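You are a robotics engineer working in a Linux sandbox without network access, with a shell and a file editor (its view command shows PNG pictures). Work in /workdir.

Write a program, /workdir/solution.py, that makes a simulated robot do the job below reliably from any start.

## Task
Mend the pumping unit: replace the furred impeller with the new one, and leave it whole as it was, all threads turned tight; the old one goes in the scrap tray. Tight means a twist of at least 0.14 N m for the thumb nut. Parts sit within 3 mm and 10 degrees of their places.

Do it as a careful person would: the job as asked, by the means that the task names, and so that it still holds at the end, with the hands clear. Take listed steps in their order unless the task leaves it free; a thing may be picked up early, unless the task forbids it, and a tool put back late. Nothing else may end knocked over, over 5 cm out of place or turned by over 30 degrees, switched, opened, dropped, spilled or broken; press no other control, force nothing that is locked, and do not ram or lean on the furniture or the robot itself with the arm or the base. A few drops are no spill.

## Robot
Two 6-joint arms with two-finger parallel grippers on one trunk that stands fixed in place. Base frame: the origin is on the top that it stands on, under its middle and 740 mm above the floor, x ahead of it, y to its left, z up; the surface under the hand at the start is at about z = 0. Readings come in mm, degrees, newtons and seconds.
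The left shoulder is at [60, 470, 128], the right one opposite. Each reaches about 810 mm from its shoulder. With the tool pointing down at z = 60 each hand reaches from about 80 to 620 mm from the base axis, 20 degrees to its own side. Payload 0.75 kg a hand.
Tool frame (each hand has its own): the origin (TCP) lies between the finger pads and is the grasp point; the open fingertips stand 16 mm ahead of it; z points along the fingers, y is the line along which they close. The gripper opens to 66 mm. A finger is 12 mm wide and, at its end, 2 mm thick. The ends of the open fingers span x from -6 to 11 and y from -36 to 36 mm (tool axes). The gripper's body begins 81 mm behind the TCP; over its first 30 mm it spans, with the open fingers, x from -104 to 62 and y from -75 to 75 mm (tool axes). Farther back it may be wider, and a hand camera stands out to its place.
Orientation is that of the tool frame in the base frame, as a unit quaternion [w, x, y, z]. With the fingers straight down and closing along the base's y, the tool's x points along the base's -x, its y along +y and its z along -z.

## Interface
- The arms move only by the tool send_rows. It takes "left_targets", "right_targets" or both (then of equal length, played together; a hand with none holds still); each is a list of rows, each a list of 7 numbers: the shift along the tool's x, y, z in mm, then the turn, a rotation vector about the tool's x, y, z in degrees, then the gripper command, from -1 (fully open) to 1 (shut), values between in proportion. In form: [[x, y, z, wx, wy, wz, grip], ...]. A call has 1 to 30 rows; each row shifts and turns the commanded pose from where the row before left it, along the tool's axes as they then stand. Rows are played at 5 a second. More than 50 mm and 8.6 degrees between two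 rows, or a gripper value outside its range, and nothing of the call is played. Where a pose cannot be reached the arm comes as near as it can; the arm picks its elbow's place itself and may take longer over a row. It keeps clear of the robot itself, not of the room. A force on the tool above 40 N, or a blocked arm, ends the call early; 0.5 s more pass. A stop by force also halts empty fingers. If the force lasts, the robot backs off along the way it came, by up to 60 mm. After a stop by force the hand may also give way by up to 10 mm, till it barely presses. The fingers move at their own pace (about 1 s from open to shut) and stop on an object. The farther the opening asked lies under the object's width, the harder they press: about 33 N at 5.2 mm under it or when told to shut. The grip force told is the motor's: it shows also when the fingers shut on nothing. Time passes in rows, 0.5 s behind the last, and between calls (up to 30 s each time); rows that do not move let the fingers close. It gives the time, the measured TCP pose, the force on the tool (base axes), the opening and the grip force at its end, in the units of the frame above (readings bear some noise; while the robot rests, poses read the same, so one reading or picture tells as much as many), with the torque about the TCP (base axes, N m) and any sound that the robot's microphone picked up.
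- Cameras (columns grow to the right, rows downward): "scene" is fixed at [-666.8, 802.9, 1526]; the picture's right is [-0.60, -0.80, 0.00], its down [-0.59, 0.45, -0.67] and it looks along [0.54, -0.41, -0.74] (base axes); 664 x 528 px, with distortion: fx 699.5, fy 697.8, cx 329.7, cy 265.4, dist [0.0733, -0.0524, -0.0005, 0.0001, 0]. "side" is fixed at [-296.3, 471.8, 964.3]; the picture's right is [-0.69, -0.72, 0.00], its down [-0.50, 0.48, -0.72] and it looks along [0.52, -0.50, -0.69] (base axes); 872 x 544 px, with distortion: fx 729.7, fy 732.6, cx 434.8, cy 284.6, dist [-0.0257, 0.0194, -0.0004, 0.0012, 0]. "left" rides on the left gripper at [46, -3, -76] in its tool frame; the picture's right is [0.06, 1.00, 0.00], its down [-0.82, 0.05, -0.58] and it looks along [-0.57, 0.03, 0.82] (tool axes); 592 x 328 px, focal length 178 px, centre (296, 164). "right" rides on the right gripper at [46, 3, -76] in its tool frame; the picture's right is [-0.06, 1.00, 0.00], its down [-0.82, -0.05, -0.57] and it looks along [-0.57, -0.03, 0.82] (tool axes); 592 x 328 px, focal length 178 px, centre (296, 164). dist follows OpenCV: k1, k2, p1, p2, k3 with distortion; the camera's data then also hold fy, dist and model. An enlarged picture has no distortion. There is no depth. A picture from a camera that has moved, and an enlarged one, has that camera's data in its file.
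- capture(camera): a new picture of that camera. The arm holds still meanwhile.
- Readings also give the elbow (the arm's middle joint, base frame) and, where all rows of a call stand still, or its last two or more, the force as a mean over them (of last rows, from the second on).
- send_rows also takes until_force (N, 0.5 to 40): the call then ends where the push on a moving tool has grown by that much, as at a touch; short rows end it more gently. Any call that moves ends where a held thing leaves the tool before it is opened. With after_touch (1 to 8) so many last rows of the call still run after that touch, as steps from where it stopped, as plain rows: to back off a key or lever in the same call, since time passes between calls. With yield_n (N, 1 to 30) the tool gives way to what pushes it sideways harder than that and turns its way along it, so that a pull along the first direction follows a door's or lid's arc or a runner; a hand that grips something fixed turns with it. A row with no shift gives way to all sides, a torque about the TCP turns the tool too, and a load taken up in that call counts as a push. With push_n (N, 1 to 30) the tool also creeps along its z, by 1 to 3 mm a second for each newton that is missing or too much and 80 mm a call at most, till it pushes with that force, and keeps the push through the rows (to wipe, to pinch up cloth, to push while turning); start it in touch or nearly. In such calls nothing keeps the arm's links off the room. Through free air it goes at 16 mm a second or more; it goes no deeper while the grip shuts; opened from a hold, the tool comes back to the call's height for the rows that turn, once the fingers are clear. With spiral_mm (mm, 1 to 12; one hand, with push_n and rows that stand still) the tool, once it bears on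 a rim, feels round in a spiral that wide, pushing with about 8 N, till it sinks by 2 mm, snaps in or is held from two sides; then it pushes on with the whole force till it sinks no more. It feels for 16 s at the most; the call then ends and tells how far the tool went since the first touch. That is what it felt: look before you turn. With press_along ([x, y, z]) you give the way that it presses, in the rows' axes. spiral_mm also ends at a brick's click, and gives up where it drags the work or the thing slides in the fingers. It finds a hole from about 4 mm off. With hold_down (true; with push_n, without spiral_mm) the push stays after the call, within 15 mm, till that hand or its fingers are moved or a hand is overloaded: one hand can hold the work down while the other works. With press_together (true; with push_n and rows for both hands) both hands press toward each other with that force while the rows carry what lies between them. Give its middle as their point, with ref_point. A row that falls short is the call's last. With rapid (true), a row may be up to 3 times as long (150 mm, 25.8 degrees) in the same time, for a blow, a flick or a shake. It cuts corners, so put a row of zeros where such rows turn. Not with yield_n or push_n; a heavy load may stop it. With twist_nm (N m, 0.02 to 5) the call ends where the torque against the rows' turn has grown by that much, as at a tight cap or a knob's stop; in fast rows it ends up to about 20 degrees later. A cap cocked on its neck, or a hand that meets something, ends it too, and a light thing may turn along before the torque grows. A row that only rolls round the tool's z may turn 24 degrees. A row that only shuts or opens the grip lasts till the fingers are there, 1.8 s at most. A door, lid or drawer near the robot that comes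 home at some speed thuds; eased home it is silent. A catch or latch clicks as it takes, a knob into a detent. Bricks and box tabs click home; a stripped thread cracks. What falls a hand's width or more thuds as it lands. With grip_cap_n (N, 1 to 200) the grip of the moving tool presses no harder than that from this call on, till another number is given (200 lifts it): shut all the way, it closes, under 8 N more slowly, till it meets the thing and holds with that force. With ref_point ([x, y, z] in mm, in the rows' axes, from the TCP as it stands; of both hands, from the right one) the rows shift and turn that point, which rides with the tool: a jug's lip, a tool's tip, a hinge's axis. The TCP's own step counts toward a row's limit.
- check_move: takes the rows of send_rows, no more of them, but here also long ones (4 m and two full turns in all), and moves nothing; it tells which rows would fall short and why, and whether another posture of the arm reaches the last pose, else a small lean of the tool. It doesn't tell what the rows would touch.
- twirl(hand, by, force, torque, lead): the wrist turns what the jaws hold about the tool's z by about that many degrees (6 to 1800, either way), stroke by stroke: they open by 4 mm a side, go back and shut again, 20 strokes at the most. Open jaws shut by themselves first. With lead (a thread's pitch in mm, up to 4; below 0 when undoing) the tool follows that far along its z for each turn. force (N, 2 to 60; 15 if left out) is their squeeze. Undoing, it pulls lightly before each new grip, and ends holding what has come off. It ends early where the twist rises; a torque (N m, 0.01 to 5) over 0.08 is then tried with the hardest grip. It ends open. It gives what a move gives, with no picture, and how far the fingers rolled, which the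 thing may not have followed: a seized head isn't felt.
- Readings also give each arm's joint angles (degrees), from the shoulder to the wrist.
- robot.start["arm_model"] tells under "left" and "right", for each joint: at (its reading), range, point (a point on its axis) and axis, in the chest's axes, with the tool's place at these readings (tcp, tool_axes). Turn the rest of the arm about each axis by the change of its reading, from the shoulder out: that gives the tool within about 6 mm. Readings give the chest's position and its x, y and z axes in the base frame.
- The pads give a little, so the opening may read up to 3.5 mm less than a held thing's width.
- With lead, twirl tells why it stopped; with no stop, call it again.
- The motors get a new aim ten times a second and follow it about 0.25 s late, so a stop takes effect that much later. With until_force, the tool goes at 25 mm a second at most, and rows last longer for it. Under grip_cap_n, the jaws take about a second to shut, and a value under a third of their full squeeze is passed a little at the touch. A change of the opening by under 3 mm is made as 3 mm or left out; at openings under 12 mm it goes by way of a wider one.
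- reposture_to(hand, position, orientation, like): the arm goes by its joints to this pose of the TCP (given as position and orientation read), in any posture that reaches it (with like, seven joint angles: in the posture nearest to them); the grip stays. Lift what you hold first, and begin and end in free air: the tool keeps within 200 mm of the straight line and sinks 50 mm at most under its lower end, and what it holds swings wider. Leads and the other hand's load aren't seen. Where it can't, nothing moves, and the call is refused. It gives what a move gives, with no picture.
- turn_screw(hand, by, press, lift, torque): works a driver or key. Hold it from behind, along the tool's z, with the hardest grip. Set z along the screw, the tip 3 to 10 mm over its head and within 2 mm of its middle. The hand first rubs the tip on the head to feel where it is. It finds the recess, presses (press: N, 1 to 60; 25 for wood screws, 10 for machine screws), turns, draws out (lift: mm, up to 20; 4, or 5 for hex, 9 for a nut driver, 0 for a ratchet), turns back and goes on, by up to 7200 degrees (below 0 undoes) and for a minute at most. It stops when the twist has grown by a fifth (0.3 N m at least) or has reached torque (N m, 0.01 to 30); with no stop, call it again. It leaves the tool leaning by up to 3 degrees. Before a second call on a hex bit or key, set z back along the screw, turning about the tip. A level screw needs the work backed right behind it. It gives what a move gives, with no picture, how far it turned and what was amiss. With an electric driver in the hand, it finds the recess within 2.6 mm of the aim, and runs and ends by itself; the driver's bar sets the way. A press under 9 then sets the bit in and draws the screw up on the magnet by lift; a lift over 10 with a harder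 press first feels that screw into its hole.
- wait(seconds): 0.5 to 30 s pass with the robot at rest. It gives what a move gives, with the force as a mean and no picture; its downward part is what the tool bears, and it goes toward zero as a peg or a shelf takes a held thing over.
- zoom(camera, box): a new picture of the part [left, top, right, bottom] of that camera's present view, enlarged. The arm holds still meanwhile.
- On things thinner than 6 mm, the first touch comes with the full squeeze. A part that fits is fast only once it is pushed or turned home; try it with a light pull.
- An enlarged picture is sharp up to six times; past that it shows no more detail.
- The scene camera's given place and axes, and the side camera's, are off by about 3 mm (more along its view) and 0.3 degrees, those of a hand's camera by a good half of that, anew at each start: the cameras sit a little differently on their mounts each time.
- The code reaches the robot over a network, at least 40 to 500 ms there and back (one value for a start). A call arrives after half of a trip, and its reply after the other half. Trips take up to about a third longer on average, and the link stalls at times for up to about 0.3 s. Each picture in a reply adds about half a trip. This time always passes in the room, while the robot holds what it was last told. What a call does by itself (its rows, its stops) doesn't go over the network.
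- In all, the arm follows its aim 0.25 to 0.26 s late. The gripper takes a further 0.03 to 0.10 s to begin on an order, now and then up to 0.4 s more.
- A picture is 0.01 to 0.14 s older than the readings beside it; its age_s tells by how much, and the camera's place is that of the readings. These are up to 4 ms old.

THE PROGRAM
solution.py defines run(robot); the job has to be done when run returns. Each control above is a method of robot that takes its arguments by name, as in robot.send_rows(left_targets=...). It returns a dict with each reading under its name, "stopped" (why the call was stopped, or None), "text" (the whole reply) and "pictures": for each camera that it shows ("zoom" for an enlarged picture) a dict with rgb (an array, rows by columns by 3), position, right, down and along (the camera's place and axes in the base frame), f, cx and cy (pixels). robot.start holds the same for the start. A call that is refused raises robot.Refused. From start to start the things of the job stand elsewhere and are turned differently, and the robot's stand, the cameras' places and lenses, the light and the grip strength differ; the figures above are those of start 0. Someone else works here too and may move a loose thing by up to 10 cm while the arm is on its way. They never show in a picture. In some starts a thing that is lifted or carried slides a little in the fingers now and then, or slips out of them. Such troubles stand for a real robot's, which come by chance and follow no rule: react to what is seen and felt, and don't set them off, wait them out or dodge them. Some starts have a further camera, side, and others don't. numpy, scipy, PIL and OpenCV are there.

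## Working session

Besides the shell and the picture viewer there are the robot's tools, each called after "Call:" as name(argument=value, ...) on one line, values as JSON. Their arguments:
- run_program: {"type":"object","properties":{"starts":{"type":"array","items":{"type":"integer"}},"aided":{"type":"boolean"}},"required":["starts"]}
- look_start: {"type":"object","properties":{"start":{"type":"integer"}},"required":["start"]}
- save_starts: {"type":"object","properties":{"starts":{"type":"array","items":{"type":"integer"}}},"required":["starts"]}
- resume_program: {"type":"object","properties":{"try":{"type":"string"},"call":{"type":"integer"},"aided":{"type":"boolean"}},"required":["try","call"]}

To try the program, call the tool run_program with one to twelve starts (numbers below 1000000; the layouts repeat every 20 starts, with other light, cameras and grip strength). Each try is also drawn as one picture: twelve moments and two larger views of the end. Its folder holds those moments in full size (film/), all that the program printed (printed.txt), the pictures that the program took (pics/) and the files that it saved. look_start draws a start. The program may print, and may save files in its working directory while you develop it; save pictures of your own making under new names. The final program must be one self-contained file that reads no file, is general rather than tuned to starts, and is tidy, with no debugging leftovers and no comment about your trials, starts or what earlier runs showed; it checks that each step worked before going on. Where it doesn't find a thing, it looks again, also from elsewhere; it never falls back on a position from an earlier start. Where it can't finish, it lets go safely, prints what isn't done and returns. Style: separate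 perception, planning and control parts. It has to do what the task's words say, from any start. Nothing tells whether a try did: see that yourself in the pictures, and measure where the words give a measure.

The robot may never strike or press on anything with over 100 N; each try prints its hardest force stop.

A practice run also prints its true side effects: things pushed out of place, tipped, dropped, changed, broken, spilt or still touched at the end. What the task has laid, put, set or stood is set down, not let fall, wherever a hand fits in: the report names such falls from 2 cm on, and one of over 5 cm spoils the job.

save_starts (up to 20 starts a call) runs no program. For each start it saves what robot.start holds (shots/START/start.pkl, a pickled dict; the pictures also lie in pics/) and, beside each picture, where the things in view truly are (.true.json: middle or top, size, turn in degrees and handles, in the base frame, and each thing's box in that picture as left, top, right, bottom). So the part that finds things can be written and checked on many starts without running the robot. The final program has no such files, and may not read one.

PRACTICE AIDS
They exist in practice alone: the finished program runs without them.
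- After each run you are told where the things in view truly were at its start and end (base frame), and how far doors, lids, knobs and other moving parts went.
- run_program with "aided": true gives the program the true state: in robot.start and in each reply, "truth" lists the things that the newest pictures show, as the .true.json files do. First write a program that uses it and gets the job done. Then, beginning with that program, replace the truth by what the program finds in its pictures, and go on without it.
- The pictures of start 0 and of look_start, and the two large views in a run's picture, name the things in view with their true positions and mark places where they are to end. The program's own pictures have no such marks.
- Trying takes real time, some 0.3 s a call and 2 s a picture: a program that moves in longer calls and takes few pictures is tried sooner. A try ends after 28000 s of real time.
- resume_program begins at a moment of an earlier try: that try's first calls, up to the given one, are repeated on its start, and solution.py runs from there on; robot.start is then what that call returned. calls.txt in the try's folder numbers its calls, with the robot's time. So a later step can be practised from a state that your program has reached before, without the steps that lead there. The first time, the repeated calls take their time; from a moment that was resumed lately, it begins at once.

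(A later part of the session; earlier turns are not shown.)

```bash
cd /workdir && ls && wc -l src/* && cat src/a_geometry.py src/b_edges.py
```

```text
__pycache__
dev
pics
runs
shots
solution.py
src
start0
  204 src/a_geometry.py
  279 src/b_edges.py
  177 src/c_models.py
  140 src/d_finding.py
  133 src/e_planning.py
  227 src/f_control.py
  490 src/g_job.py
 1650 total
"""Replaces the furred impeller of the pumping unit.

The arm nearer to the pump takes off the strainer, the inlet cover, the thumb nut and the old
impeller, and builds the pump up again with the new impeller. The other arm fetches and carries
what lies too far away. The hands' cameras measure the pump, the parts and the arms' own errors.
"""

import copy
import itertools
from dataclasses import dataclass
from functools import partial
from typing import Callable

import cv2
import numpy as np
from scipy import ndimage
from scipy.optimize import least_squares
from scipy.spatial.transform import Rotation


# ----------------------------------------------------------------------------
# Geometry (mm, degrees, newtons; a pose is a 4 x 4 matrix)
# ----------------------------------------------------------------------------

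UP = np.array([0.0, 0.0, 1.0])


def rotation(vector):
    return cv2.Rodrigues(np.radians(np.asarray(vector, float)))[0]


def rotation_vector(matrix):
    return Rotation.from_matrix(matrix[:3, :3]).as_rotvec(degrees=True)


def make_pose(position=(0, 0, 0), matrix=None):
    pose = np.eye(4)
    pose[:3, 3] = position
    if matrix is not None:
        pose[:3, :3] = matrix
    return pose


def pose_from_axes(position, axes):
    return make_pose(position, Rotation.from_matrix(np.array(axes, float).T).as_matrix())


def upright(position, yaw=0.0):
    return make_pose(position, rotation(UP * yaw))


def pointing_down(position, yaw=0.0):
    return make_pose(position, rotation(UP * yaw) @ np.diag([-1.0, 1.0, -1.0]))


def shifted(pose, shift):
    return make_pose(pose[:3, 3] + shift, pose[:3, :3])


def at_height(pose, height):
    return shifted(pose, UP * (height - pose[2, 3]))


def turned(pose, vector):
    """The pose turned about its own origin by a rotation vector in base axes."""
    return make_pose(pose[:3, 3], rotation(vector) @ pose[:3, :3])


def nudged(pose, change, pivot=0.0):
    """The pose shifted along its own axes, and turned about its point at the height `pivot`."""
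    turn = rotation(change[3:])
    return pose @ make_pose(np.add(change[:3], pivot * (UP - turn[:, 2])), turn)


def inverse(pose):
    return make_pose(-pose[:3, :3].T @ pose[:3, 3], pose[:3, :3].T)


def transform(pose, points):
    return np.asarray(points, float) @ pose[:3, :3].T + pose[:3, 3]


def difference(goal, pose):
    """Shift and turn, in base axes, that take pose to goal."""
    return np.r_[goal[:3, 3] - pose[:3, 3], rotation_vector(goal[:3, :3] @ pose[:3, :3].T)]


def yaw_of(pose):
    """Yaw of an upright part or of a tool that points down."""
    return np.degrees(np.arctan2(-pose[0, 1], pose[1, 1]))


def tilt_of(pose):
    return np.degrees(np.arccos(min(1.0, abs(pose[2, 2]))))


def wrap(angle, period=360.0):
    return (angle + period / 2) % period - period / 2


def heading(angle):
    return np.array([np.cos(np.radians(angle)), np.sin(np.radians(angle)), 0.0])


def bearing(start, end):
    return np.degrees(np.arctan2(end[1] - start[1], end[0] - start[0]))


def level_distance(points, point):
    return np.linalg.norm(np.asarray(points)[..., :2] - point[:2], axis=-1)


def steps_within(span, step):
    return np.arange(-int(span / step), int(span / step) + 1) * step


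def level_grid(xs, ys):
    return np.stack(np.meshgrid(xs, ys, [0.0], indexing="ij"), -1)[:, :, 0]


class Kinematics:
    """One arm: waist, shoulder, elbow, forearm roll, wrist pitch, wrist roll.

    In both arms the waist counts anticlockwise and the wrist roll clockwise, seen from above.
    """

    JOINTS = [0, 1, 3, 4, 5, 6]

    def __init__(self, model, chest):
        self.tool = chest @ pose_from_axes(model["tcp"], model["tool_axes"])
        self.points = transform(chest, model["point"])[self.JOINTS]
        axes = np.array(model["axis"], float)[self.JOINTS] @ chest[:3, :3].T
        signs = np.sign([axes[0] @ UP, 1, 1, 1, 1, axes[5] @ self.tool[:3, 2]])
        self.axes = axes * (signs / np.linalg.norm(axes, axis=1))[:, None]
        self.zero = np.array(model["at"], float)[self.JOINTS] * signs
        self.range = np.sort(np.array(model["range"], float)[self.JOINTS] * signs[:, None])
        self.shoulder, elbow, wrist = self.points[[1, 2, 4]]
        self.hand_length = np.linalg.norm(self.tool[:3, 3] - wrist)
        self.stretch = np.linalg.norm(elbow - self.shoulder) + np.linalg.norm(wrist - elbow)

    def corrected(self, shift, offsets=0.0):
        """The same arm, standing elsewhere by `shift`, with joints that read less by `offsets`."""
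        other = copy.copy(self)
        other.zero, other.tool = self.zero - offsets, shifted(self.tool, shift)
        other.points, other.shoulder = self.points + shift, self.shoulder + shift
        return other

    def chain(self, joints):
        """The tool's pose, and a point on each joint's axis and its direction."""
        link, points, axes = np.eye(4), [], []
        for point, axis, angle in zip(self.points, self.axes, joints - self.zero):
            points.append(transform(link, point))
            axes.append(link[:3, :3] @ axis)
            turn = rotation(axis * angle)
            link = link @ make_pose(point - turn @ point, turn)
        return link @ self.tool, np.array(points), np.array(axes)

    def forward(self, joints):
        return self.chain(joints)[0]

    def jacobian(self, joints):
        """Tool shift (mm) and turn (degrees) for each degree of each joint."""
        pose, points, axes = self.chain(joints)
        return np.vstack([np.radians(np.cross(axes, pose[:3, 3] - points).T), axes.T])

    def solve(self, pose, seed):
        joints = np.array(seed, float)
        for _ in range(40):
            error = difference(pose, self.forward(joints))
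            if np.abs(error).max() < 1e-3:
                break
            step = np.linalg.lstsq(self.jacobian(joints), error, rcond=1e-6)[0]
            joints += step / max(1.0, np.abs(step[:5]).max() / 20)
        return np.r_[joints[:5], wrap(joints[5])]

    def reaching(self, pose):
        """The joints, elbow up, for a tool that points about down; None if there are none."""
        if self.spare_reach(pose) < 3:
            return None
        waist = self.outward_yaw(pose[:3, 3])
        joints = self.solve(pose, [waist, 10, 90, 0, 80, wrap(waist - yaw_of(pose))])
        inside = np.all((joints > self.range[:, 0] + 8) & (joints < self.range[:, 1] - 8))
        return joints if inside and np.abs(difference(pose, self.forward(joints))).max() < 0.1 else None

    def wrist(self, pose):
        return pose[:3, 3] - pose[:3, 2] * self.hand_length

    def spare_reach(self, pose):
        return self.stretch - np.linalg.norm(self.wrist(pose) - self.shoulder)

    def outward_yaw(self, point):
        """The tool's yaw above this point with the wrist not rolled."""
        return bearing(self.shoulder, point)

    def within_reach(self, pose, spare=7.0):
        """The pose, with the tool leaning outward if it is too far away otherwise."""
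        outward = (pose[:3, 3] - self.shoulder) * [1, 1, 0]
        axis = np.cross(outward, UP) / np.linalg.norm(outward)
        for _ in range(90):
            missing = spare - self.spare_reach(pose)
            if missing < 0.05:
                break
            pose = turned(pose, axis * min(1.0, missing / 3.5))
        return pose


# ----------------------------------------------------------------------------
# Perception: pictures, and models fitted to the edges in them
# ----------------------------------------------------------------------------

LIGHT, WARM, GREEN = np.eye(3)
YELLOW = WARM + 2 * GREEN


def camera_pose(picture):
    return pose_from_axes(picture["position"], [picture["right"], picture["down"], picture["along"]])


class View:
    """A picture, white-balanced on the grey table, with the pose of its camera."""

    def __init__(self, picture, pose=None):
        self.pose = camera_pose(picture) if pose is None else pose
        self.focal = np.array([picture["f"], picture.get("fy", picture["f"])], float)
        self.centre = np.array([picture["cx"], picture["cy"]], float) - 0.5
        self.lens = picture.get("dist")
        self.raw = picture["rgb"]
        self.size = np.array(self.raw.shape[1::-1])
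        self.blocked = np.zeros(self.raw.shape[:2], np.uint8)
        rgb = cv2.GaussianBlur(self.raw.astype(np.float32), (0, 0), 0.7) + 2
        red, green, blue = cv2.split(rgb / self.grey_of(rgb))
        self.layers = cv2.merge([(red + green + blue) / 3, red - blue, green - (red + blue) / 2])

    @staticmethod
    def grey_of(rgb):
        pixels = rgb[::3, ::3].reshape(-1, 3)
        level = pixels.mean(1)
        tint = np.log(pixels / level[:, None])
        grey = np.zeros(3)
        for spread in (0.3, 0.2, 0.1):
            near = np.abs(tint - grey).max(1) < spread
            if near.sum() < 50:
                break
            near &= level >= np.percentile(level[near], 90) * 0.55
            grey = np.median(tint[near], axis=0)
        return np.exp(grey).astype(np.float32)

    @property
    def eye(self):
        return self.pose[:3, 3]

    def project(self, points):
        local = (np.asarray(points, float) - self.eye) @ self.pose[:3, :3]
        flat = local[..., :2] / np.maximum(local[..., 2:], 1e-3)
        if self.lens is not None:
            k1, k2, p1, p2, k3 = self.lens
            x, y = np.moveaxis(np.clip(flat, -1.2, 1.2), -1, 0)
            r2 = x * x + y * y
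            gain = 1 + k1 * r2 + k2 * r2**2 + k3 * r2**3
            flat = np.stack([x * gain + 2 * p1 * x * y + p2 * (r2 + 2 * x * x),
                             y * gain + p1 * (r2 + 2 * y * y) + 2 * p2 * x * y], -1)
        return flat * self.focal + self.centre

    def sample(self, pixels):
        """The layers at a 2-D array of pixels; NaN where the picture doesn't show them."""
        grid = np.clip(pixels, -9, 9999).astype(np.float32)
        values = cv2.remap(self.layers, grid, None, cv2.INTER_LINEAR, borderMode=cv2.BORDER_REPLICATE)
        blocked = cv2.remap(self.blocked, grid, None, cv2.INTER_NEAREST, borderValue=1)
        values[blocked > 0] = np.nan
        return values

    def shades(self, points):
        """Log brightness and the two tints at a 2-D array of points in the room."""
        values = self.sample(self.project(points))
        light = values[..., :1] + 10
        return np.concatenate([np.log(light), values[..., 1:] / light], -1)

    def box_around(self, points, margin):
        """The part of the picture to enlarge for these points, with a margin in mm."""
        pixels = self.project(points)
        room = margin * self.focal[0] / np.linalg.norm(points - self.eye, axis=1).min()
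        half = np.maximum(np.ptp(pixels, axis=0) / 2 + room, self.size / 12)
        half = np.minimum(half, self.size / 2)
        middle = np.clip((pixels.min(0) + pixels.max(0)) / 2, half, self.size - half)
        return [int(value) for value in (*(middle - half), *(middle + half))]

    def block(self, points, margin=0.0):
        """Marks the convex hull of these points as hidden."""
        hull = cv2.convexHull(np.clip(self.project(points), -9999, 9999).astype(np.int32))
        cv2.fillConvexPoly(self.blocked, hull, 1)
        cv2.polylines(self.blocked, [hull], True, 1, max(1, int(2 * margin * self.focal[0])))


class Edges:
    """Points on a model's edges. Seen from above, the inner side is left of `along`.

    `layer` names what is higher on the inner side; with `either`, it may also be lower.
    """

    def __init__(self, points, along, layer, either=False):
        self.points = np.asarray(points, float)
        self.along = np.broadcast_to(along, self.points.shape)
        self.layer = np.broadcast_to(layer, self.points.shape)
        self.either = np.broadcast_to(either, len(self.points))

    def __len__(self):
        return len(self.points)

    def __getitem__(self, keep):
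        return Edges(self.points[keep], self.along[keep], self.layer[keep], self.either[keep])

    def __add__(self, other):
        fields = ("points", "along", "layer", "either")
        return Edges(*(np.concatenate([getattr(self, f), getattr(other, f)]) for f in fields))

    def sight_radius(self, eye, height):
        """How far from the z axis each line of sight passes this height; 0 if it ends above it."""
        share = (height - eye[2]) / (self.points[:, 2] - eye[2])
        crossing = eye[:2] + (self.points[:, :2] - eye[:2]) * share[:, None]
        return np.where(share < 1, np.linalg.norm(crossing, axis=1), 0.0)

    def behind(self, eye, *discs):
        """Without the points that these discs (radius, height) about the z axis hide."""
        hidden = [(self.points[:, 2] < height) & (self.sight_radius(eye, height) < radius) for radius, height in discs]
        return self[~np.any(hidden, axis=0)]

    def through(self, eye, radius, height):
        """Without the points that lie under this round opening and aren't seen through it."""
        return self[self.sight_radius(eye, height) < radius]


def joined(edges):
    return sum(edges[1:], edges[0])


def circle(radius, height, layer, count=48, centre=(0, 0), either=False):
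    angles = np.arange(count) * 2 * np.pi / count
    cos, sin, zero = np.cos(angles), np.sin(angles), np.zeros(count)
    points = np.c_[centre[0] + radius * cos, centre[1] + radius * sin, zero + height]
    return Edges(points, np.c_[-sin, cos, zero], layer, either)


def line(start, end, layer, count=12, either=False):
    start, end = np.array(start, float), np.array(end, float)
    points = start + (end - start) * ((np.arange(count) + 0.5) / count)[:, None]
    return Edges(points, (end - start) / np.linalg.norm(end - start), layer, either)


def facing(edges, eye):
    """For the points of an upright wall: by what sine it faces the eye."""
    sight = eye - edges.points
    return np.sum(np.cross(edges.along, UP) * sight, 1) / np.linalg.norm(sight, axis=1)


def cylinder(radius, bottom, top, eye, layer, count=48, either=False):
    """The outline of an upright cylinder: its foot where its wall is seen, else its top."""
    edges = circle(radius, top, layer, count, either=either)
    edges.points[facing(edges, eye) > 0, 2] = bottom
    return edges


def rectangle(half_x, half_y, height, layer, inset, spacing):
    corners = np.array([[1, -1], [1, 1], [-1, 1], [-1, -1]]) * [half_x, half_y]
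    sides = []
    for start, end in zip(corners, np.roll(corners, -1, 0)):
        length = np.linalg.norm(end - start)
        cut = (end - start) / length * inset
        sides.append(line([*(start + cut), height], [*(end - cut), height], layer, int(length / spacing)))
    return joined(sides)


def edges_in(view, model, pose):
    """A model is a function of the eye's place in its frame that gives the edges to be seen."""
    return model(transform(inverse(pose), view.eye))


def match_edges(view, pose, edges, reach):
    """Seeks each edge within `reach` mm of where the pose puts it.

    Returns the places found, the edges' normals in the picture, and their contrast.
    """
    points = transform(pose, edges.points)
    pixels = view.project(points)
    along = view.project(points + edges.along @ pose[:3, :3].T * 0.1) - pixels
    normals = np.c_[-along[:, 1], along[:, 0]] / (np.linalg.norm(along, axis=1)[:, None] + 1e-9)
    spans = np.maximum(2.0, reach * view.focal[0] / np.linalg.norm(points - view.eye, axis=1))
    widest = int(np.ceil(spans.max()))
    steps = np.arange(-widest - 3, widest + 4)
    values = view.sample(pixels[:, None] + normals[:, None] * steps[:, None])
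    profile = np.einsum("nsk,nk->ns", values, edges.layer)
    light = values[..., 0]
    slope = (profile[:, :-4] + profile[:, 1:-3] - profile[:, 3:-1] - profile[:, 4:])
    slope /= light[:, :-4] + light[:, 4:] + 20
    slope = np.nan_to_num(np.where(edges.either[:, None], np.abs(slope), slope), nan=np.inf)
    before, here, after = slope[:, :-2], slope[:, 1:-1], slope[:, 2:]
    offsets = steps[3:-3]
    peak = np.isfinite(here) & (here >= before) & (here > after) & (np.abs(offsets) <= spans[:, None])
    score = np.where(peak, np.sqrt(np.clip(here, 0, 1)), 0) * np.exp(-((offsets / spans[:, None]) ** 2))
    pick = np.arange(len(edges)), score.argmax(1)
    found = score[pick] > 0
    before, here, after = (np.where(found, side[pick], fill) for side, fill in ((before, 0), (here, 1), (after, 0)))
    offset = offsets[pick[1]] + 0.5 * (before - after) / (before - 2 * here + after)
    shown = np.isfinite(light[:, widest + 3])
    contrast = np.where(shown, np.where(found, here, 0), np.nan)
    return pixels + normals * offset[:, None], normals, contrast


@dataclass
class Fit:
    """A model's pose as fitted; `share` is the part of its edges in view that were found."""

    pose: np.ndarray
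    share: float = 0.0
    count: int = 0

    @property
    def good(self):
        return self.share >= 0.55 and self.count >= 20


def fit_model(view, model, guess, slack, reaches, pivot=0.0, faint=0.03):
    """Fits a model, seeking its edges within each of `reaches` in turn.

    `slack` tells how far the guess may be off along and about its axes, at the height `pivot`.
    """
    moved, slack = np.zeros(6), np.asarray(slack, float)
    pose_at = partial(nudged, guess, pivot=pivot)
    for reach in reaches:
        edges = edges_in(view, model, pose_at(moved))
        if len(edges) < 8:
            return Fit(guess)
        places, normals, contrast = match_edges(view, pose_at(moved), edges, reach)
        shown = np.isfinite(contrast).sum()
        found = np.nan_to_num(contrast) > faint
        if found.sum() < 8:
            return Fit(guess)
        points, places, normals = edges.points[found], places[found], normals[found]
        trust = np.minimum(1.0, contrast[found] / (4 * faint))
        per_mm = view.focal[0] / np.linalg.norm(transform(guess, points) - view.eye, axis=1)
        scatter = np.maximum(0.5, 0.2 * reach * per_mm)

        def misses(change):
            return np.sum((view.project(transform(pose_at(change), points)) - places) * normals, 1) / scatter

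        for _ in range(5):
            miss = misses(moved)
            slopes = np.array([misses(moved + step) - miss for step in np.eye(6) * 0.01]).T / 0.01
            weights = trust / (1 + miss**2) ** 2
            curvature = slopes.T @ (slopes * weights[:, None]) + np.diag(slack**-2)
            moved = moved - np.linalg.solve(curvature, slopes.T @ (weights * miss) + moved / slack**2)
    count = int((np.abs(misses(moved) * scatter) < np.maximum(1.2, 0.3 * per_mm)).sum())
    return Fit(pose_at(moved), count / shown, count)


def pose_scores(view, edges, poses, reach):
    """How well each pose parts the inner side of these level edges from the outer, up to 1."""
    inward = np.cross(UP, edges.along) * reach
    probes = np.concatenate([edges.points + inward * share for share in (1, 0.4, -0.4, -1)])
    scores = []
    for some in np.array_split(np.asarray(poses), len(poses) // 2000 + 1):
        points = probes @ some[:, :3, :3].transpose(0, 2, 1) + some[:, None, :3, 3]
        shades = view.shades(points).reshape(len(some), 4, len(edges), 3)
        steps = np.einsum("psnk,nk->psn", shades[:, :2] - shades[:, :1:-1], edges.layer) / 0.3
        steps = np.where(edges.either, np.abs(steps) / 2, steps)
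        scores.append(np.nan_to_num(np.clip(steps, -1, 1), nan=0.15).mean((1, 2)))
    return np.concatenate(scores)


def best_poses(view, model, guess, changes, reach, pivot=0.0, count=1):
    """Of these changes to the guess, the ones that suit the picture best."""
    edges = edges_in(view, model, guess)
    poses = [nudged(guess, change, pivot) for change in changes]
    scores = pose_scores(view, edges[:: len(edges) // 80 + 1], poses, reach)
    return [poses[index] for index in np.argsort(-scores)[:count]]


def measure(view, model, guess, slack, reach, pivot=0.0):
    """Searches round the guess in steps of about `reach` mm, and fits the model there."""
    shifts = itertools.product(*(steps_within(2 * span, reach * gain) for span, gain in zip(slack, (0.8, 0.8, 2.0))))
    starts = best_poses(view, model, guess, [(*shift, 0, 0, 0) for shift in shifts], reach, count=3)
    reaches = np.geomspace(1.5 * reach, 0.7, 4)
    fits = [fit_model(view, model, start, slack, reaches, pivot) for start in (guess, *starts)]
    return max(fits, key=lambda fit: fit.count * fit.share)
```

```bash
cd /workdir && cat src/c_models.py src/d_finding.py
```

```text
# ----------------------------------------------------------------------------
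# Perception: the shapes of the fingers, the pump and the loose things
# ----------------------------------------------------------------------------

FINGERTIP = 16.0
FULL_OPENING = 66.0
PUMP_TOP = 170.0
RIM_HEIGHT = 158.3


def finger_corners(opening, side):
    """A finger's outline as its camera sees it, from the far edge round to the near one."""
    far, near, outer = np.array([[-2.0, 0, FINGERTIP], [7.85, 0, FINGERTIP], [7.95, 1, FINGERTIP]])
    corners = np.array([far + [-17.6, 4.4, -40], far, near, outer, outer + [10, 8, -40]])
    return (corners + [0, opening / 2, 0]) * [1, side, 1]


def finger_bulk(opening, side):
    root = np.array([[-25, 3, -70], [-25, 90, -70], [24, 60, -40], [22, 15, -35]])
    return np.vstack([finger_corners(opening, side), (root + [0, opening / 2, 0]) * [1, side, 1]])


def finger_edges(opening, eye):
    edges = []
    for side in (1, -1):
        far_root, far, near, outer, root = finger_corners(opening, side)
        spans = [(far + (far_root - far) * 0.4, far), (far, near), (outer, outer + (root - outer) * 0.5)]
        edges += [line(*span[::-side], -LIGHT, 14) for span in spans]
    return joined(edges)


def raised(model, height, eye):
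    edges = model(eye - UP * height)
    edges.points[:, 2] += height
    return edges


def board_edges(eye):
    outline = rectangle(65.25, 95.0, 17.7, WARM, 8, 5)
    outline.points[facing(outline, eye) > 0, 2] = 7.0
    bolts = [circle(6.6, 20.1, -WARM, 10, (x, y)) for x in (-50.25, 50.25) for y in (-82.2, 82.2)]
    return joined([outline, *bolts]).behind(eye, (38, 162), (49, 134), (53, 95), (53, 55))


def whole_pump_edges(eye):
    return board_edges(eye).behind(eye, (45, 188)) + raised(strainer_edges, 134, eye)


def open_pump_edges(eye):
    flange = cylinder(46.15, 131.2, 134, eye, -WARM, 60).behind(eye, (38, 158), (38, 149), (38, 140))
    mouth, chamfer = circle(32, RIM_HEIGHT, -LIGHT, 60), circle(31, RIM_HEIGHT - 1, -LIGHT, 60)
    rim = circle(36.05, RIM_HEIGHT, LIGHT, 60, either=True)
    return joined([board_edges(eye), flange, rim, mouth[facing(mouth, eye) > 0], chamfer[facing(chamfer, eye) < 0]])


def strainer_edges(eye):
    plate = circle(42.4, 54, GREEN, 72)
    return plate[facing(plate, eye) < -0.05] + circle(16.6, 68.7, LIGHT, 24, either=True)


def cover_edges(eye):
    flange = cylinder(36, 4.4, 8.4, eye, -LIGHT, 72).behind(eye, (22, 24))
    return flange + circle(21.1, 24.5, LIGHT, 24, either=True) + circle(15.9, 24.5, LIGHT, 24, either=True)


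def nut_edges(eye):
    top = circle(11.2, 12.3, WARM, 72)
    return top[facing(top, eye) < 0.15] + circle(2.6, 12.3, LIGHT, 12, either=True)


def impeller_edges(colour, eye):
    disc = cylinder(26, 0, 3.2, eye, colour, 72).behind(eye, (10, 20))
    return disc + circle(9, 20.1, LIGHT, 24, either=True)


def key_edges(eye):
    """What shows how an impeller is turned: its square hole and its vanes."""
    outline = np.array([[11, -1.3, 9.3], [16.9, -1.8, 9.3], [24.3, -6.2, 9.3], [25.4, -4.4, 9.3], [17.5, 0.4, 9.3], [11, 0.9, 9.3]])
    vanes = [transform(upright((0, 0, 0), yaw), outline) for yaw in range(0, 360, 90)]
    sides = [line(vane[index], vane[index + 1], LIGHT, 4) for vane in vanes for index in (0, 1, 3, 4)]
    return joined(sides).behind(eye, (10, 20), (10, 15)) + rectangle(3.5, 3.5, 20.1, -LIGHT, 0.9, 0.9)


def tray_edges(eye):
    return rectangle(60, 75, 24, -GREEN, 15, 5)


@dataclass(eq=False)
class Thing:
    """A loose thing. Its frame lies in the middle of its underside."""

    name: str
    model: Callable
    colour: np.ndarray  # the layer in which it stands out from the table
    radius: float
    rim: float  # the height at which it is that wide
    height: float
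    pose: np.ndarray = None
    lost: bool = False  # it fell from its pose

    @property
    def place(self):
        return self.pose[:3, 3]

    @property
    def lies_about(self):
        return self.pose is not None and self.place[2] < 30

    def bulk(self, pose):
        """Points round the thing when it is in this pose."""
        return transform(pose, np.vstack([circle(self.radius, z, LIGHT, 16).points for z in (0, self.height)]))

    def slabs(self):
        """The room that it takes: half length, half width, rounding and height."""
        return [(0, 0, self.radius, self.height)]


@dataclass(eq=False)
class Tray(Thing):
    floor: float = 4.0

    def slabs(self):
        return [(60, 75, 0, self.height)]

    def holds(self, part):
        inside = transform(inverse(self.pose), part.place)
        return np.all(np.abs(inside) < [60 - part.radius / 2, 75 - part.radius / 2, 15])


@dataclass(eq=False)
class Part(Thing):
    """A part of the pump. Heights on the pump are those of its underside."""

    width: float = 0.0  # where it is gripped
    tips: float = 0.0  # the fingertips' height on it
    ahead: float = 3.0  # where its axis lies along the tool's x
    squeeze: float = 200.0
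    seat: float = 0.0  # at home
    entry: float = 0.0  # it gets below this without a push if it is in line
    mouth: float = 0.0  # it is clear of the pump above this
    keyed: bool = False

    @property
    def gape(self):
        return self.width + 13

    @property
    def headroom(self):
        """How far over its grasp the hand waits."""
        return self.height - self.tips + 22

    @property
    def is_home(self):
        return abs(self.place[2] - self.seat) < 2.2 and tilt_of(self.pose) < 5

    def grasp(self, yaw, lean=0.0, pose=None):
        """The tool's pose that grips the part, leaning about the line on which the fingers close."""
        height = self.tips + 6 * abs(np.sin(np.radians(lean)))
        tips = pointing_down(transform(self.pose if pose is None else pose, UP * height), yaw)
        return tips @ make_pose(matrix=rotation([0, lean, 0])) @ make_pose([-self.ahead, 0, -FINGERTIP])


def make_things():
    def impeller(name, colour):
        return Part(name, partial(impeller_edges, colour), colour, 26, 3, 20.1,
                    width=17.3, tips=13.3, seat=142, entry=159, mouth=173, keyed=True)

    strainer = Part("strainer", strainer_edges, GREEN, 43, 45, 68.7,
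                    width=33, tips=57.5, squeeze=25, seat=134, entry=145, mouth=179)
    cover = Part("inlet cover", cover_edges, -LIGHT, 36, 7, 24.5,
                 width=41.3, tips=12, squeeze=25, seat=154, entry=156.5, mouth=163)
    nut = Part("thumb nut", nut_edges, WARM, 11, 9, 12.3,
               width=20.7, tips=2.5, ahead=0, seat=162.4, entry=170, mouth=173)
    tray = Tray("scrap tray", tray_edges, -GREEN, 68, 20, 25)
    return strainer, cover, nut, impeller("furred impeller", YELLOW), impeller("new impeller", LIGHT), tray


# ----------------------------------------------------------------------------
# Perception: finding and measuring things
# ----------------------------------------------------------------------------

TABLE_XS, TABLE_YS = (0.0, 560.0), (-520.0, 520.0)


def table_places(step):
    return level_grid(np.arange(*TABLE_XS, step), np.arange(*TABLE_YS, step))


def likely_places(views, thing, places, count=1, least=0.45):
    """Those of the places at which the views best show a round patch like the thing."""
    places = places.reshape(-1, 3)
    outline = circle(thing.radius, thing.rim, thing.colour, 16)
    poses = np.tile(np.eye(4), (len(places), 1, 1))
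    poses[:, :3, 3] = places
    scores = np.array([pose_scores(view, outline, poses, 0.36 * thing.radius) for view in views])
    merit = np.where(scores.max(0) > least, (np.maximum(scores, 0) ** 2).sum(0), 0)
    found = []
    while len(found) < count and merit.max() > 0:
        found.append(places[merit.argmax()])
        merit[level_distance(places, found[-1]) < thing.radius] = 0
    return found


def measure_mount(view, opening):
    """The camera's true pose in the tool frame, from the fingers in a view posed in that frame."""
    fit = fit_model(view, partial(finger_edges, opening), np.eye(4), [3, 3, 3, 0.01, 0.01, 0.01], [8, 5, 3, 1.5, 1])
    return inverse(fit.pose) @ view.pose if fit.good else view.pose


def measure_pump(view, guess, turn=6.0):
    """The whole pump, in a picture whose camera may be some degrees off."""
    plate = 188.0
    top = measure(view, partial(raised, strainer_edges, 134), guess, [12, 12, 6, 0.5, 0.5, 0.1], 5, plate).pose
    turns = itertools.product(steps_within(8, 1.6), steps_within(8, 1.6), steps_within(turn, min(6, turn / 2)))
    starts = best_poses(view, whole_pump_edges, top, [(0, 0, 0, *turn) for turn in turns], 7, plate, 3)
    fits = [fit_model(view, whole_pump_edges, start, [8, 8, 6, 4, 4, 4], [7, 4, 2, 1], plate) for start in starts]
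    return max(fits, key=lambda fit: fit.count * fit.share)


def find_pump(view):
    """The whole pump's pose in any picture that shows it well, or None."""
    strainer = make_things()[0]
    for place in likely_places([view], strainer, table_places(10) + UP * strainer.seat, count=2):
        fit = measure_pump(view, upright(place - UP * strainer.seat), turn=90)
        if fit.share > 0.7 and fit.count > 70:
            return fit.pose
    return None


def stood_up(pump, eye):
    """The pump upright on the table, with its top on the same line of sight."""
    ray = transform(pump, UP * PUMP_TOP) - eye
    top = eye + ray * (PUMP_TOP - eye[2]) / ray[2]
    return upright(top - UP * PUMP_TOP, yaw_of(pump))


def measure_part(view, part, guess, shift, tilt, model=None):
    """A part near the guess. Only a square hole shows how it is turned."""
    slack = [*shift, *tilt, 0.01]
    return measure(view, model or part.model, guess, slack, 2.0, part.height / 2)


def measure_key(view, part, fit):
    """The fit of an impeller again, with its turn."""
    def model(eye):
        return part.model(eye) + key_edges(eye)

    turns = [nudged(fit.pose, [0, 0, 0, 0, 0, turn]) for turn in steps_within(45, 2.5)]
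    scores = [pose_scores(view, edges_in(view, key_edges, pose), [pose], 1.0)[0] for pose in turns]
    keyed = fit_model(view, model, turns[np.argmax(scores)], [1, 1, 1, 1, 1, 3], [1.2, 0.8, 0.6], part.height / 2)
    contrast = match_edges(view, keyed.pose, edges_in(view, key_edges, keyed.pose), 0.6)[2]
    return keyed if np.sum(contrast > 0.03) > 0.45 * np.isfinite(contrast).sum() else Fit(fit.pose)


def measure_tray(view, tray, guess):
    changes = itertools.product(steps_within(24, 8), steps_within(24, 8), [0], [0], [0], steps_within(90, 10))
    starts = best_poses(view, tray.model, guess, changes, 10, count=3)
    fits = [fit_model(view, tray.model, start, [10, 10, 2, 0.3, 0.3, 8], [10, 6, 4, 2]) for start in starts]
    return max(fits, key=lambda fit: fit.count * fit.share)


def measure_on_table(view, thing, guess):
    """A thing that should stand on the table within a centimetre or so of the guess."""
    if isinstance(thing, Tray):
        return measure_tray(view, thing, guess)
    fit = measure_part(view, thing, guess, [5, 5, 1.5], [0.5, 0.5])
    return measure_key(view, thing, fit) if thing.keyed and fit.good else fit


def measure_on_pump(view, part, seat):
    """A part that is in line with the shaft, at home or above it."""
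    guesses = [shifted(seat, UP * rise) for rise in np.arange(0, part.entry - part.seat + 4, 3)]
    fits = [fit_model(view, part.model, guess, [0.3, 0.3, 3, 1, 1, 0.01], [2, 1.2, 0.7], part.height / 2) for guess in guesses]
    fit = max(fits, key=lambda fit: fit.count * fit.share)
    return measure_key(view, part, fit) if part.keyed and fit.good else fit


def measure_held(view, part, guess, tool):
    """A part between the fingers, where it may have slid or swung in their plane."""
    turn = upright((0, 0, 0), yaw_of(tool) - yaw_of(guess))
    fit = measure_part(view, part, guess @ turn, [2, 0.7, 1.5], [1, 3])
    fit.pose = fit.pose @ inverse(turn)
    return measure_key(view, part, fit) if part.keyed and fit.good else fit


def bare_table(views, places):
    """Which of a 2-D array of places some view shows as bare table."""
    bare = np.zeros(places.shape[:2], bool)
    for view in views:
        shades = view.shades(places)
        grey = (np.abs(shades[..., 1]) < 0.13) & (np.abs(shades[..., 2]) < 0.06)
        if grey.sum() > 200:
            light = shades[..., 0] - np.median(shades[..., 0][grey])
            bare |= ndimage.binary_opening(grey & (light > -0.45) & (light < 0.25), np.ones((3, 3)))
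    return bare


def calibrated(kinematics, sightings, pump):
    """The arm's model, corrected so that the pump lies where the hand's camera saw it.

    A sighting is the joints' readings and the pump's pose in the tool frame.
    """
    lift = make_pose(UP * PUMP_TOP)
    usual = np.array([15, 15, 5, 2, 0.7, 0.7, 2, 2, 3])

    def misses(errors):
        arm = kinematics.corrected(errors[:3], errors[3:])
        rows = [errors / usual]
        for joints, seen in sightings:
            doubt = np.linalg.norm((seen @ lift)[:3, 3]) / 200 + 0.3
            rows.append(difference(arm.forward(joints) @ seen @ lift, pump @ lift) / np.repeat([doubt, 0.2], 3))
        return np.concatenate(rows)

    errors = least_squares(misses, np.zeros(9), x_scale=usual).x
    return kinematics.corrected(errors[:3], errors[3:])
```

```bash
cd /workdir && cat src/e_planning.py src/f_control.py
```

```text
# ----------------------------------------------------------------------------
# Planning: room on the table, and ways to hold the hand
# ----------------------------------------------------------------------------

PUMP_SLABS = [(65, 95, 0, 20), (42, 72, 0, 56), (0, 0, 51, 134), (0, 62, 9, 150), (0, 0, 46, 203)]
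MAST_SLABS = [(0, 0, 62, 70), (0, 0, 35, 600)]
UNKNOWN_HEIGHT = 270.0
LOOKOUT_HEIGHT = 305.0


def slab_distance(points, pose, slab):
    half_x, half_y, rounding, height = slab
    local = transform(inverse(pose), points)
    level = np.linalg.norm(np.maximum(np.abs(local[..., :2]) - [half_x, half_y], 0), axis=-1) - rounding
    return np.hypot(np.maximum(level, 0), np.maximum(local[..., 2] - height, 0))


def slab_corners(pose, slab):
    half_x, half_y, rounding, height = slab
    rings = [circle(rounding, z, LIGHT, 12, (x, y)).points
             for x in (-half_x, half_x) for y in (-half_y, half_y) for z in (0, height)]
    return transform(pose, np.vstack(rings))


def arm_spheres(kinematics, joints, opening):
    """Middles and radii of balls that fill the hand and the forearm."""
    balls = [(50, 0, -78, 14), (-55, 0, -112, 25), (-80, 0, -105, 27), (0, 0, -140, 35), (0, 0, -190, 40)]
    for side in (1, -1):
        balls += [(3, side * (opening / 2 + out), z, radius) for out, z, radius in ((4, 10, 8), (10, -20, 18), (12, -55, 22))]
        balls += [(0, side * y, -92, 22) for y in (18, 55)]
    balls = np.array(balls, float)
    tool, points, _ = kinematics.chain(joints)
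    forearm = points[4] + np.outer([0.2, 0.4, 0.6], points[2] - points[4])
    return np.vstack([transform(tool, balls[:, :3]), forearm]), np.r_[balls[:, 3], 45, 45, 45]


def lookout(kinematics, target, stand_off=0.0, height=LOOKOUT_HEIGHT, farthest=500.0):
    """A pose of the hand short of the target, as seen from the shoulder."""
    yaw = kinematics.outward_yaw(target)
    distance = np.clip(level_distance(target, kinematics.shoulder) - stand_off, 200, farthest)
    return pointing_down(kinematics.shoulder * [1, 1, 0] + heading(yaw) * distance + UP * height, yaw)


class Table:
    """What stands on the table: the pump, the mast, the loose things, and whatever else isn't bare."""

    STEP = 5.0

    def __init__(self, pump, things):
        self.pump, self.things = pump, things
        self.places = table_places(self.STEP)
        self.bare = np.zeros(self.places.shape[:2], bool)
        self.room = np.zeros(self.places.shape[:2])

    def fixtures(self):
        return [(self.pump, slab) for slab in PUMP_SLABS] + [(np.eye(4), slab) for slab in MAST_SLABS]

    def solids(self, but=()):
        loose = [thing for thing in self.things if thing not in but and thing.lies_about]
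        return self.fixtures() + [(thing.pose, slab) for thing in loose for slab in thing.slabs()]

    def masked(self, view):
        """The view, with what the pump and the mast hide marked as hidden."""
        view = copy.copy(view)
        view.blocked = view.blocked.copy()
        for pose, (half_x, half_y, rounding, height) in self.fixtures():
            view.block(slab_corners(pose, (half_x, half_y, rounding, min(height, view.eye[2] - 60))))
        return view

    def learn(self, views):
        self.bare |= bare_table([self.masked(view) for view in views], self.places)
        known = self.clearance(self.places) < 30
        self.room = ndimage.distance_transform_edt(np.pad(self.bare | known, 1))[1:-1, 1:-1] * self.STEP

    def clearance(self, points, but=()):
        return np.min([slab_distance(points, *solid) for solid in self.solids(but)], axis=0)

    def unknown_clearance(self, points):
        cells = np.moveaxis(points[..., :2] - self.places[0, 0, :2], -1, 0) / self.STEP
        level = ndimage.map_coordinates(self.room, cells, order=1, mode="nearest")
        return np.hypot(level, np.maximum(points[..., 2] - UNKNOWN_HEIGHT, 0))

    def open_places(self, thing):
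        """Where a thing may stand."""
        places = table_places(max(4.0, thing.radius / 4)).reshape(-1, 3)
        return places[self.clearance(places, but=self.things) > 0.7 * thing.radius]

    def best_hand(self, kinematics, tools, opening, but):
        """Of these poses of the tool, the one with most room round the arm; None if none has any."""
        best, best_merit = None, -np.inf
        for tool in tools:
            joints = kinematics.reaching(tool)
            if joints is None or kinematics.spare_reach(shifted(tool, UP * 50)) < 10:
                continue
            middles, radii = arm_spheres(kinematics, joints, opening)
            room = np.min(self.clearance(middles, but) - radii)
            doubtful = np.min(self.unknown_clearance(middles) - radii)
            merit = min(room, 25) + 0.3 * min(doubtful, 25) - 0.04 * abs(joints[5]) - 0.4 * tilt_of(tool)
            if room > 6 and merit > best_merit:
                best, best_merit = tool, merit
        return best

    def best_grasp(self, kinematics, part, leans=(0,), pose=None):
        """A grasp of the part; on an impeller the fingers go between the vanes if they can."""
        pose = part.pose if pose is None else pose
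        for yaws in ([range(45, 360, 90)] if part.keyed else []) + [range(0, 360, 15)]:
            tools = [part.grasp(yaw_of(pose) + yaw, lean, pose) for yaw in yaws for lean in leans]
            tool = self.best_hand(kinematics, tools, part.gape, [part])
            if tool is not None:
                return tool
        return None

    def best_release(self, kinematics, part, hold, place, container=None):
        """The pose in which to leave the held part at this place."""
        tools = [upright(place, yaw) @ inverse(hold) for yaw in range(0, 360, 15)]
        tool = self.best_hand(kinematics, tools, part.gape, [part, container])
        return None if tool is None else tool @ hold

    def free_spots(self, part, arms):
        """Bare places where each of these arms can grip the part, the handiest first."""
        places = self.places[::3, ::3].reshape(-1, 3)
        room = np.minimum(self.clearance(places, [part]), self.unknown_clearance(places)) - part.radius
        reach = np.array([level_distance(places, arm.shoulder) for arm in arms])
        cost = (level_distance(places, self.pump[:3, 3]) + 0.8 * reach.max(0) + 3 * np.maximum(0, 260 - reach.min(0))
                + 8 * np.maximum(0, max(30, 75 - part.radius) - room))
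        cost[(room < 15) | (reach.max(0) > 580)] = np.inf
        while np.isfinite(cost.min()):
            place = places[cost.argmin()]
            cost[level_distance(places, place) < 25] = np.inf
            if all(self.best_grasp(arm, part, pose=upright(place)) is not None for arm in arms):
                yield place


# ----------------------------------------------------------------------------
# Control: one arm with its gripper and camera
# ----------------------------------------------------------------------------

TRAVEL_CLEARANCE = 215.0


class Trouble(Exception):
    """A step didn't work."""


class Arm:
    """Poses are true ones, as far as `model` is calibrated.

    The joints are soft and have friction, so the arm keeps track of their `aim` and lets it lead.
    """

    USUAL_LEAD = np.array([0.1, 0.8, 0.33, 0.1, 0.11, 0.1])  # degrees by which a moving joint trails
    GIVE = np.array([0, 0.58, 0.32, 0, 0.54, 0])  # degrees for each N m within the friction
    LOADED_GIVE = np.array([1.3, 0.25, 0.22, 0.7, 1.2, 5.0])  # and beyond it
    TORQUE_BIAS = np.array([0, -0.45, -0.15, 0, 0, 0])

    def __init__(self, robot, side):
        start = robot.start
        self.robot, self.side = robot, side
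        chest = pose_from_axes(start["chest position"], start["chest axes"])
        self.nominal = self.model = Kinematics(start["arm_model"][side], chest)
        self.aim, self.grip = self.nominal.zero, -1.0
        self.lead = self.USUAL_LEAD
        self.held = self.hold = None  # a part, and its pose in the tool frame
        self.read(start)
        self.aim = self.joints
        self.estimate_aim()
        picture = start["pictures"][side]
        self.camera = View(picture, inverse(self.nominal.forward(self.joints)) @ camera_pose(picture))
        self.mount = measure_mount(self.camera, self.opening)

    # Senses

    def read(self, reply):
        def reading(name):
            return np.array(reply[f"{self.side}_{name}"], float)

        turn = Rotation.from_quat(np.roll(reading("orientation"), -1)).as_matrix()
        self.joints = self.nominal.solve(make_pose(reading("position"), turn), self.aim)
        self.force = reading("mean force" if f"{self.side}_mean force" in reply else "contact_force")
        self.torque, self.opening = reading("ft_torque"), float(reading("opening"))

    @property
    def pose(self):
        return self.model.forward(self.joints)

    @property
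    def twist(self):
        """The torque with which the wrist tightens."""
        return -self.torque @ self.nominal.forward(self.joints)[:3, 2]

    @property
    def held_pose(self):
        return self.pose @ self.hold

    def release(self):
        """Notes where the held part leaves the hand, and returns it."""
        part, pose = self.held, self.held_pose
        self.held, part.pose = None, upright(pose[:3, 3], yaw_of(pose))
        return part

    def joint_torques(self):
        slopes = self.nominal.jacobian(self.joints)
        moment = self.torque - np.cross(self.nominal.forward(self.joints)[:3, 2] * self.nominal.hand_length / 1000, self.force)
        return -np.degrees(slopes[:3].T @ self.force) / 1000 - slopes[3:].T @ moment - self.TORQUE_BIAS

    def look(self, around=None, margin=10.0):
        """A view from the hand's camera, enlarged about these points if there are any."""
        self.camera.pose = self.pose @ self.mount
        if around is None:
            picture = self.robot.capture(camera=self.side)["pictures"][self.side]
        else:
            picture = self.robot.zoom(camera=self.side, box=self.camera.box_around(around, margin))["pictures"]["zoom"]
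        view = View(picture, self.camera.pose)
        for side in (1, -1):
            view.block(transform(self.pose, finger_bulk(self.opening, side)), 0.01)
        return view

    # Rows

    def send(self, rows, **options):
        """Plays rows of shifts and turns; tells whether a stop cut them short."""
        for some in np.array_split(np.array(rows, float), (len(rows) + 29) // 30):
            aim = self.nominal.forward(self.aim)
            for row in some:
                aim = nudged(aim, row)
            self.aim = self.nominal.solve(aim, self.aim)
            targets = [[*row, self.grip] for row in some.tolist()]
            reply = self.robot.send_rows(**{f"{self.side}_targets": targets}, **options)
            self.read(reply)
            if reply["stopped"]:
                self.read(self.robot.wait(seconds=0.5))
                self.aim = self.joints
            if self.held and self.opening < self.held.width / 2:
                part = self.release()
                part.lost = True
                raise Trouble(f"the {part.name} slipped out of the fingers")
            if reply["stopped"]:
                return True
        return False

    def play(self, aims, pause=4):
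        rows, last = [], self.aim
        for aim in aims:
            whole = difference(self.nominal.forward(aim), self.nominal.forward(last))
            count = int(max(np.linalg.norm(whole[:3]) / 42, np.linalg.norm(whole[3:]) / 8)) + 1
            poses = [self.nominal.forward(joints) for joints in np.linspace(last, aim, count + 1)]
            steps = [inverse(start) @ end for start, end in zip(poses, poses[1:])]
            rows += [[*step[:3, 3], *rotation_vector(step)] for step in steps]
            last = aim
        return self.send(rows + [np.zeros(6)] * pause)

    def estimate_aim(self, trust=1.0):
        """In free air the motors' torques tell how far the aim leads."""
        tracked = np.clip(self.aim - self.joints, -self.lead, self.lead)
        felt = self.joints + np.where(self.GIVE > 0, self.GIVE * self.joint_torques(), tracked)
        self.aim = self.aim + trust * (felt - self.aim)

    # Moves in free air

    def path_to(self, goal, step):
        """Joints along a straight line, with the wrist rolling the way that its range allows."""
        start, goal = self.pose, self.model.within_reach(goal)
        shift, tilt = goal[:3, 3] - start[:3, 3], np.degrees(np.cross(start[:3, 2], goal[:3, 2]))
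        travel = self.model.solve(goal, self.joints) - self.joints
        turn = abs(travel[5] - travel[0]) + np.linalg.norm(tilt)
        path = [self.joints]
        for share in np.linspace(0, 1, int(max(np.linalg.norm(shift) / step, turn / 7, 1)) + 2)[1:]:
            pose = self.model.within_reach(turned(shifted(start, shift * share), tilt * share))
            path.append(np.r_[self.model.solve(pose, path[-1])[:5], self.joints[5] + travel[5] * share])

    def move(self, goal, step=36.0, touching=False):
        """Goes straight to the goal by `step` mm a row."""
        path = self.path_to(goal, step)
        lead, aims = self.aim - self.joints, []
        for before, joints in zip(path, path[1:]):
            lead = np.clip(lead + 4 * (joints - before), -self.lead, self.lead)
            aims.append(joints + lead)
        if self.play(aims):
            raise Trouble("the arm met something on its way")
        if not touching:
            self.estimate_aim()
            trailed = (self.GIVE > 0) & (np.abs(path[-1] - path[len(path) // 2]) > 1)
            lead = np.clip(np.abs(self.aim - self.joints), 0.4 * self.USUAL_LEAD, 2 * self.USUAL_LEAD)
            self.lead = np.where(trailed, 0.4 * self.lead + 0.6 * lead, self.lead)

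    def travel(self, goal):
        """Up, across above everything near the pump, and down."""
        hang = max(FINGERTIP, self.hold[2, 3]) if self.held else FINGERTIP
        height = TRAVEL_CLEARANCE + hang
        if level_distance(self.pose[:3, 3], goal[:3, 3]) > 20 or self.pose[2, 3] < PUMP_TOP:
            if self.pose[2, 3] < height - 5:
                self.move(at_height(self.pose, height))
            if goal[2, 3] < height - 5:
                self.move(at_height(goal, height))
        self.move(goal)

    def is_at(self, goal, tolerance):
        miss = (goal - self.pose)[:3, 3]
        return np.hypot(*miss[:2]) < tolerance and abs(miss[2]) < 1.3

    def settle(self, goal, tolerance):
        """Closes in on the goal without the shoulder, which has the most friction."""
        for _ in range(8):
            miss = (goal - self.pose)[:3, 3]
            miss[2] *= abs(miss[2]) > 1
            step = np.zeros(6)
            step[[0, 2, 4]] = np.linalg.solve(self.model.jacobian(self.joints)[:3, [0, 2, 4]], miss)
            step[2] *= miss[2] != 0
            self.play([self.joints + 0.85 * step + np.clip(3 * step, -self.lead, self.lead)], pause=3)
            self.estimate_aim(0.5)
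            if self.is_at(goal, tolerance):
                return

    def come_down(self, goal, tolerance=1.0):
        if self.pose[2, 3] > goal[2, 3] + 5:
            self.move(shifted(goal, UP * 2), step=6)
            self.settle(goal, tolerance)
        elif not self.is_at(goal, tolerance):
            self.settle(goal, tolerance)

    # Moves in touch

    def set_opening(self, opening):
        self.grip = 1 - 2 * opening / FULL_OPENING
        self.send([np.zeros(6)])

    def shut(self, force=200):
        self.grip = 1.0
        self.send([np.zeros(6)], grip_cap_n=force)
        self.send([np.zeros(6)] * 3)

    def relax(self):
        """Takes the load off the joints."""
        self.play(np.linspace(self.aim, self.joints, 3)[1:], pause=2)

    def roll(self, angle, step=24.0, advance=0.0, **options):
        count = int(abs(angle) / step) + 1
        return self.send([np.array([0, 0, advance, 0, 0, angle]) / count] * count + [np.zeros(6)] * 2, **options)

    def strain(self, goal, limit, rise):
        """Pulls or pushes along the goal's upright axis, harder by `rise` newtons a step, up to `limit`.

        Tells whether the tool has got to the goal's height.
        """
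        sign, moved = np.sign(goal[2, 3] - self.pose[2, 3]), 0.0
        for _ in range(45):
            height, slopes = self.pose[2, 3], self.model.jacobian(self.joints)
            harder = rise * np.degrees(slopes[2]) / 1000 * self.LOADED_GIVE
            along = moved * np.linalg.solve(slopes, [0, 0, 1, 0, 0, 0])
            back_in_line = 0.6 * (self.model.solve(at_height(goal, height), self.joints) - self.joints)
            stopped = self.play([self.aim + sign * (harder + along) + back_in_line])
            moved = np.clip(sign * (self.pose[2, 3] - height), 0, 2)
            if sign * (self.pose[2, 3] - goal[2, 3]) > 0:
                return True
            if stopped or (-sign * self.force[2] > limit and moved < 0.3):
                break
        return False
```

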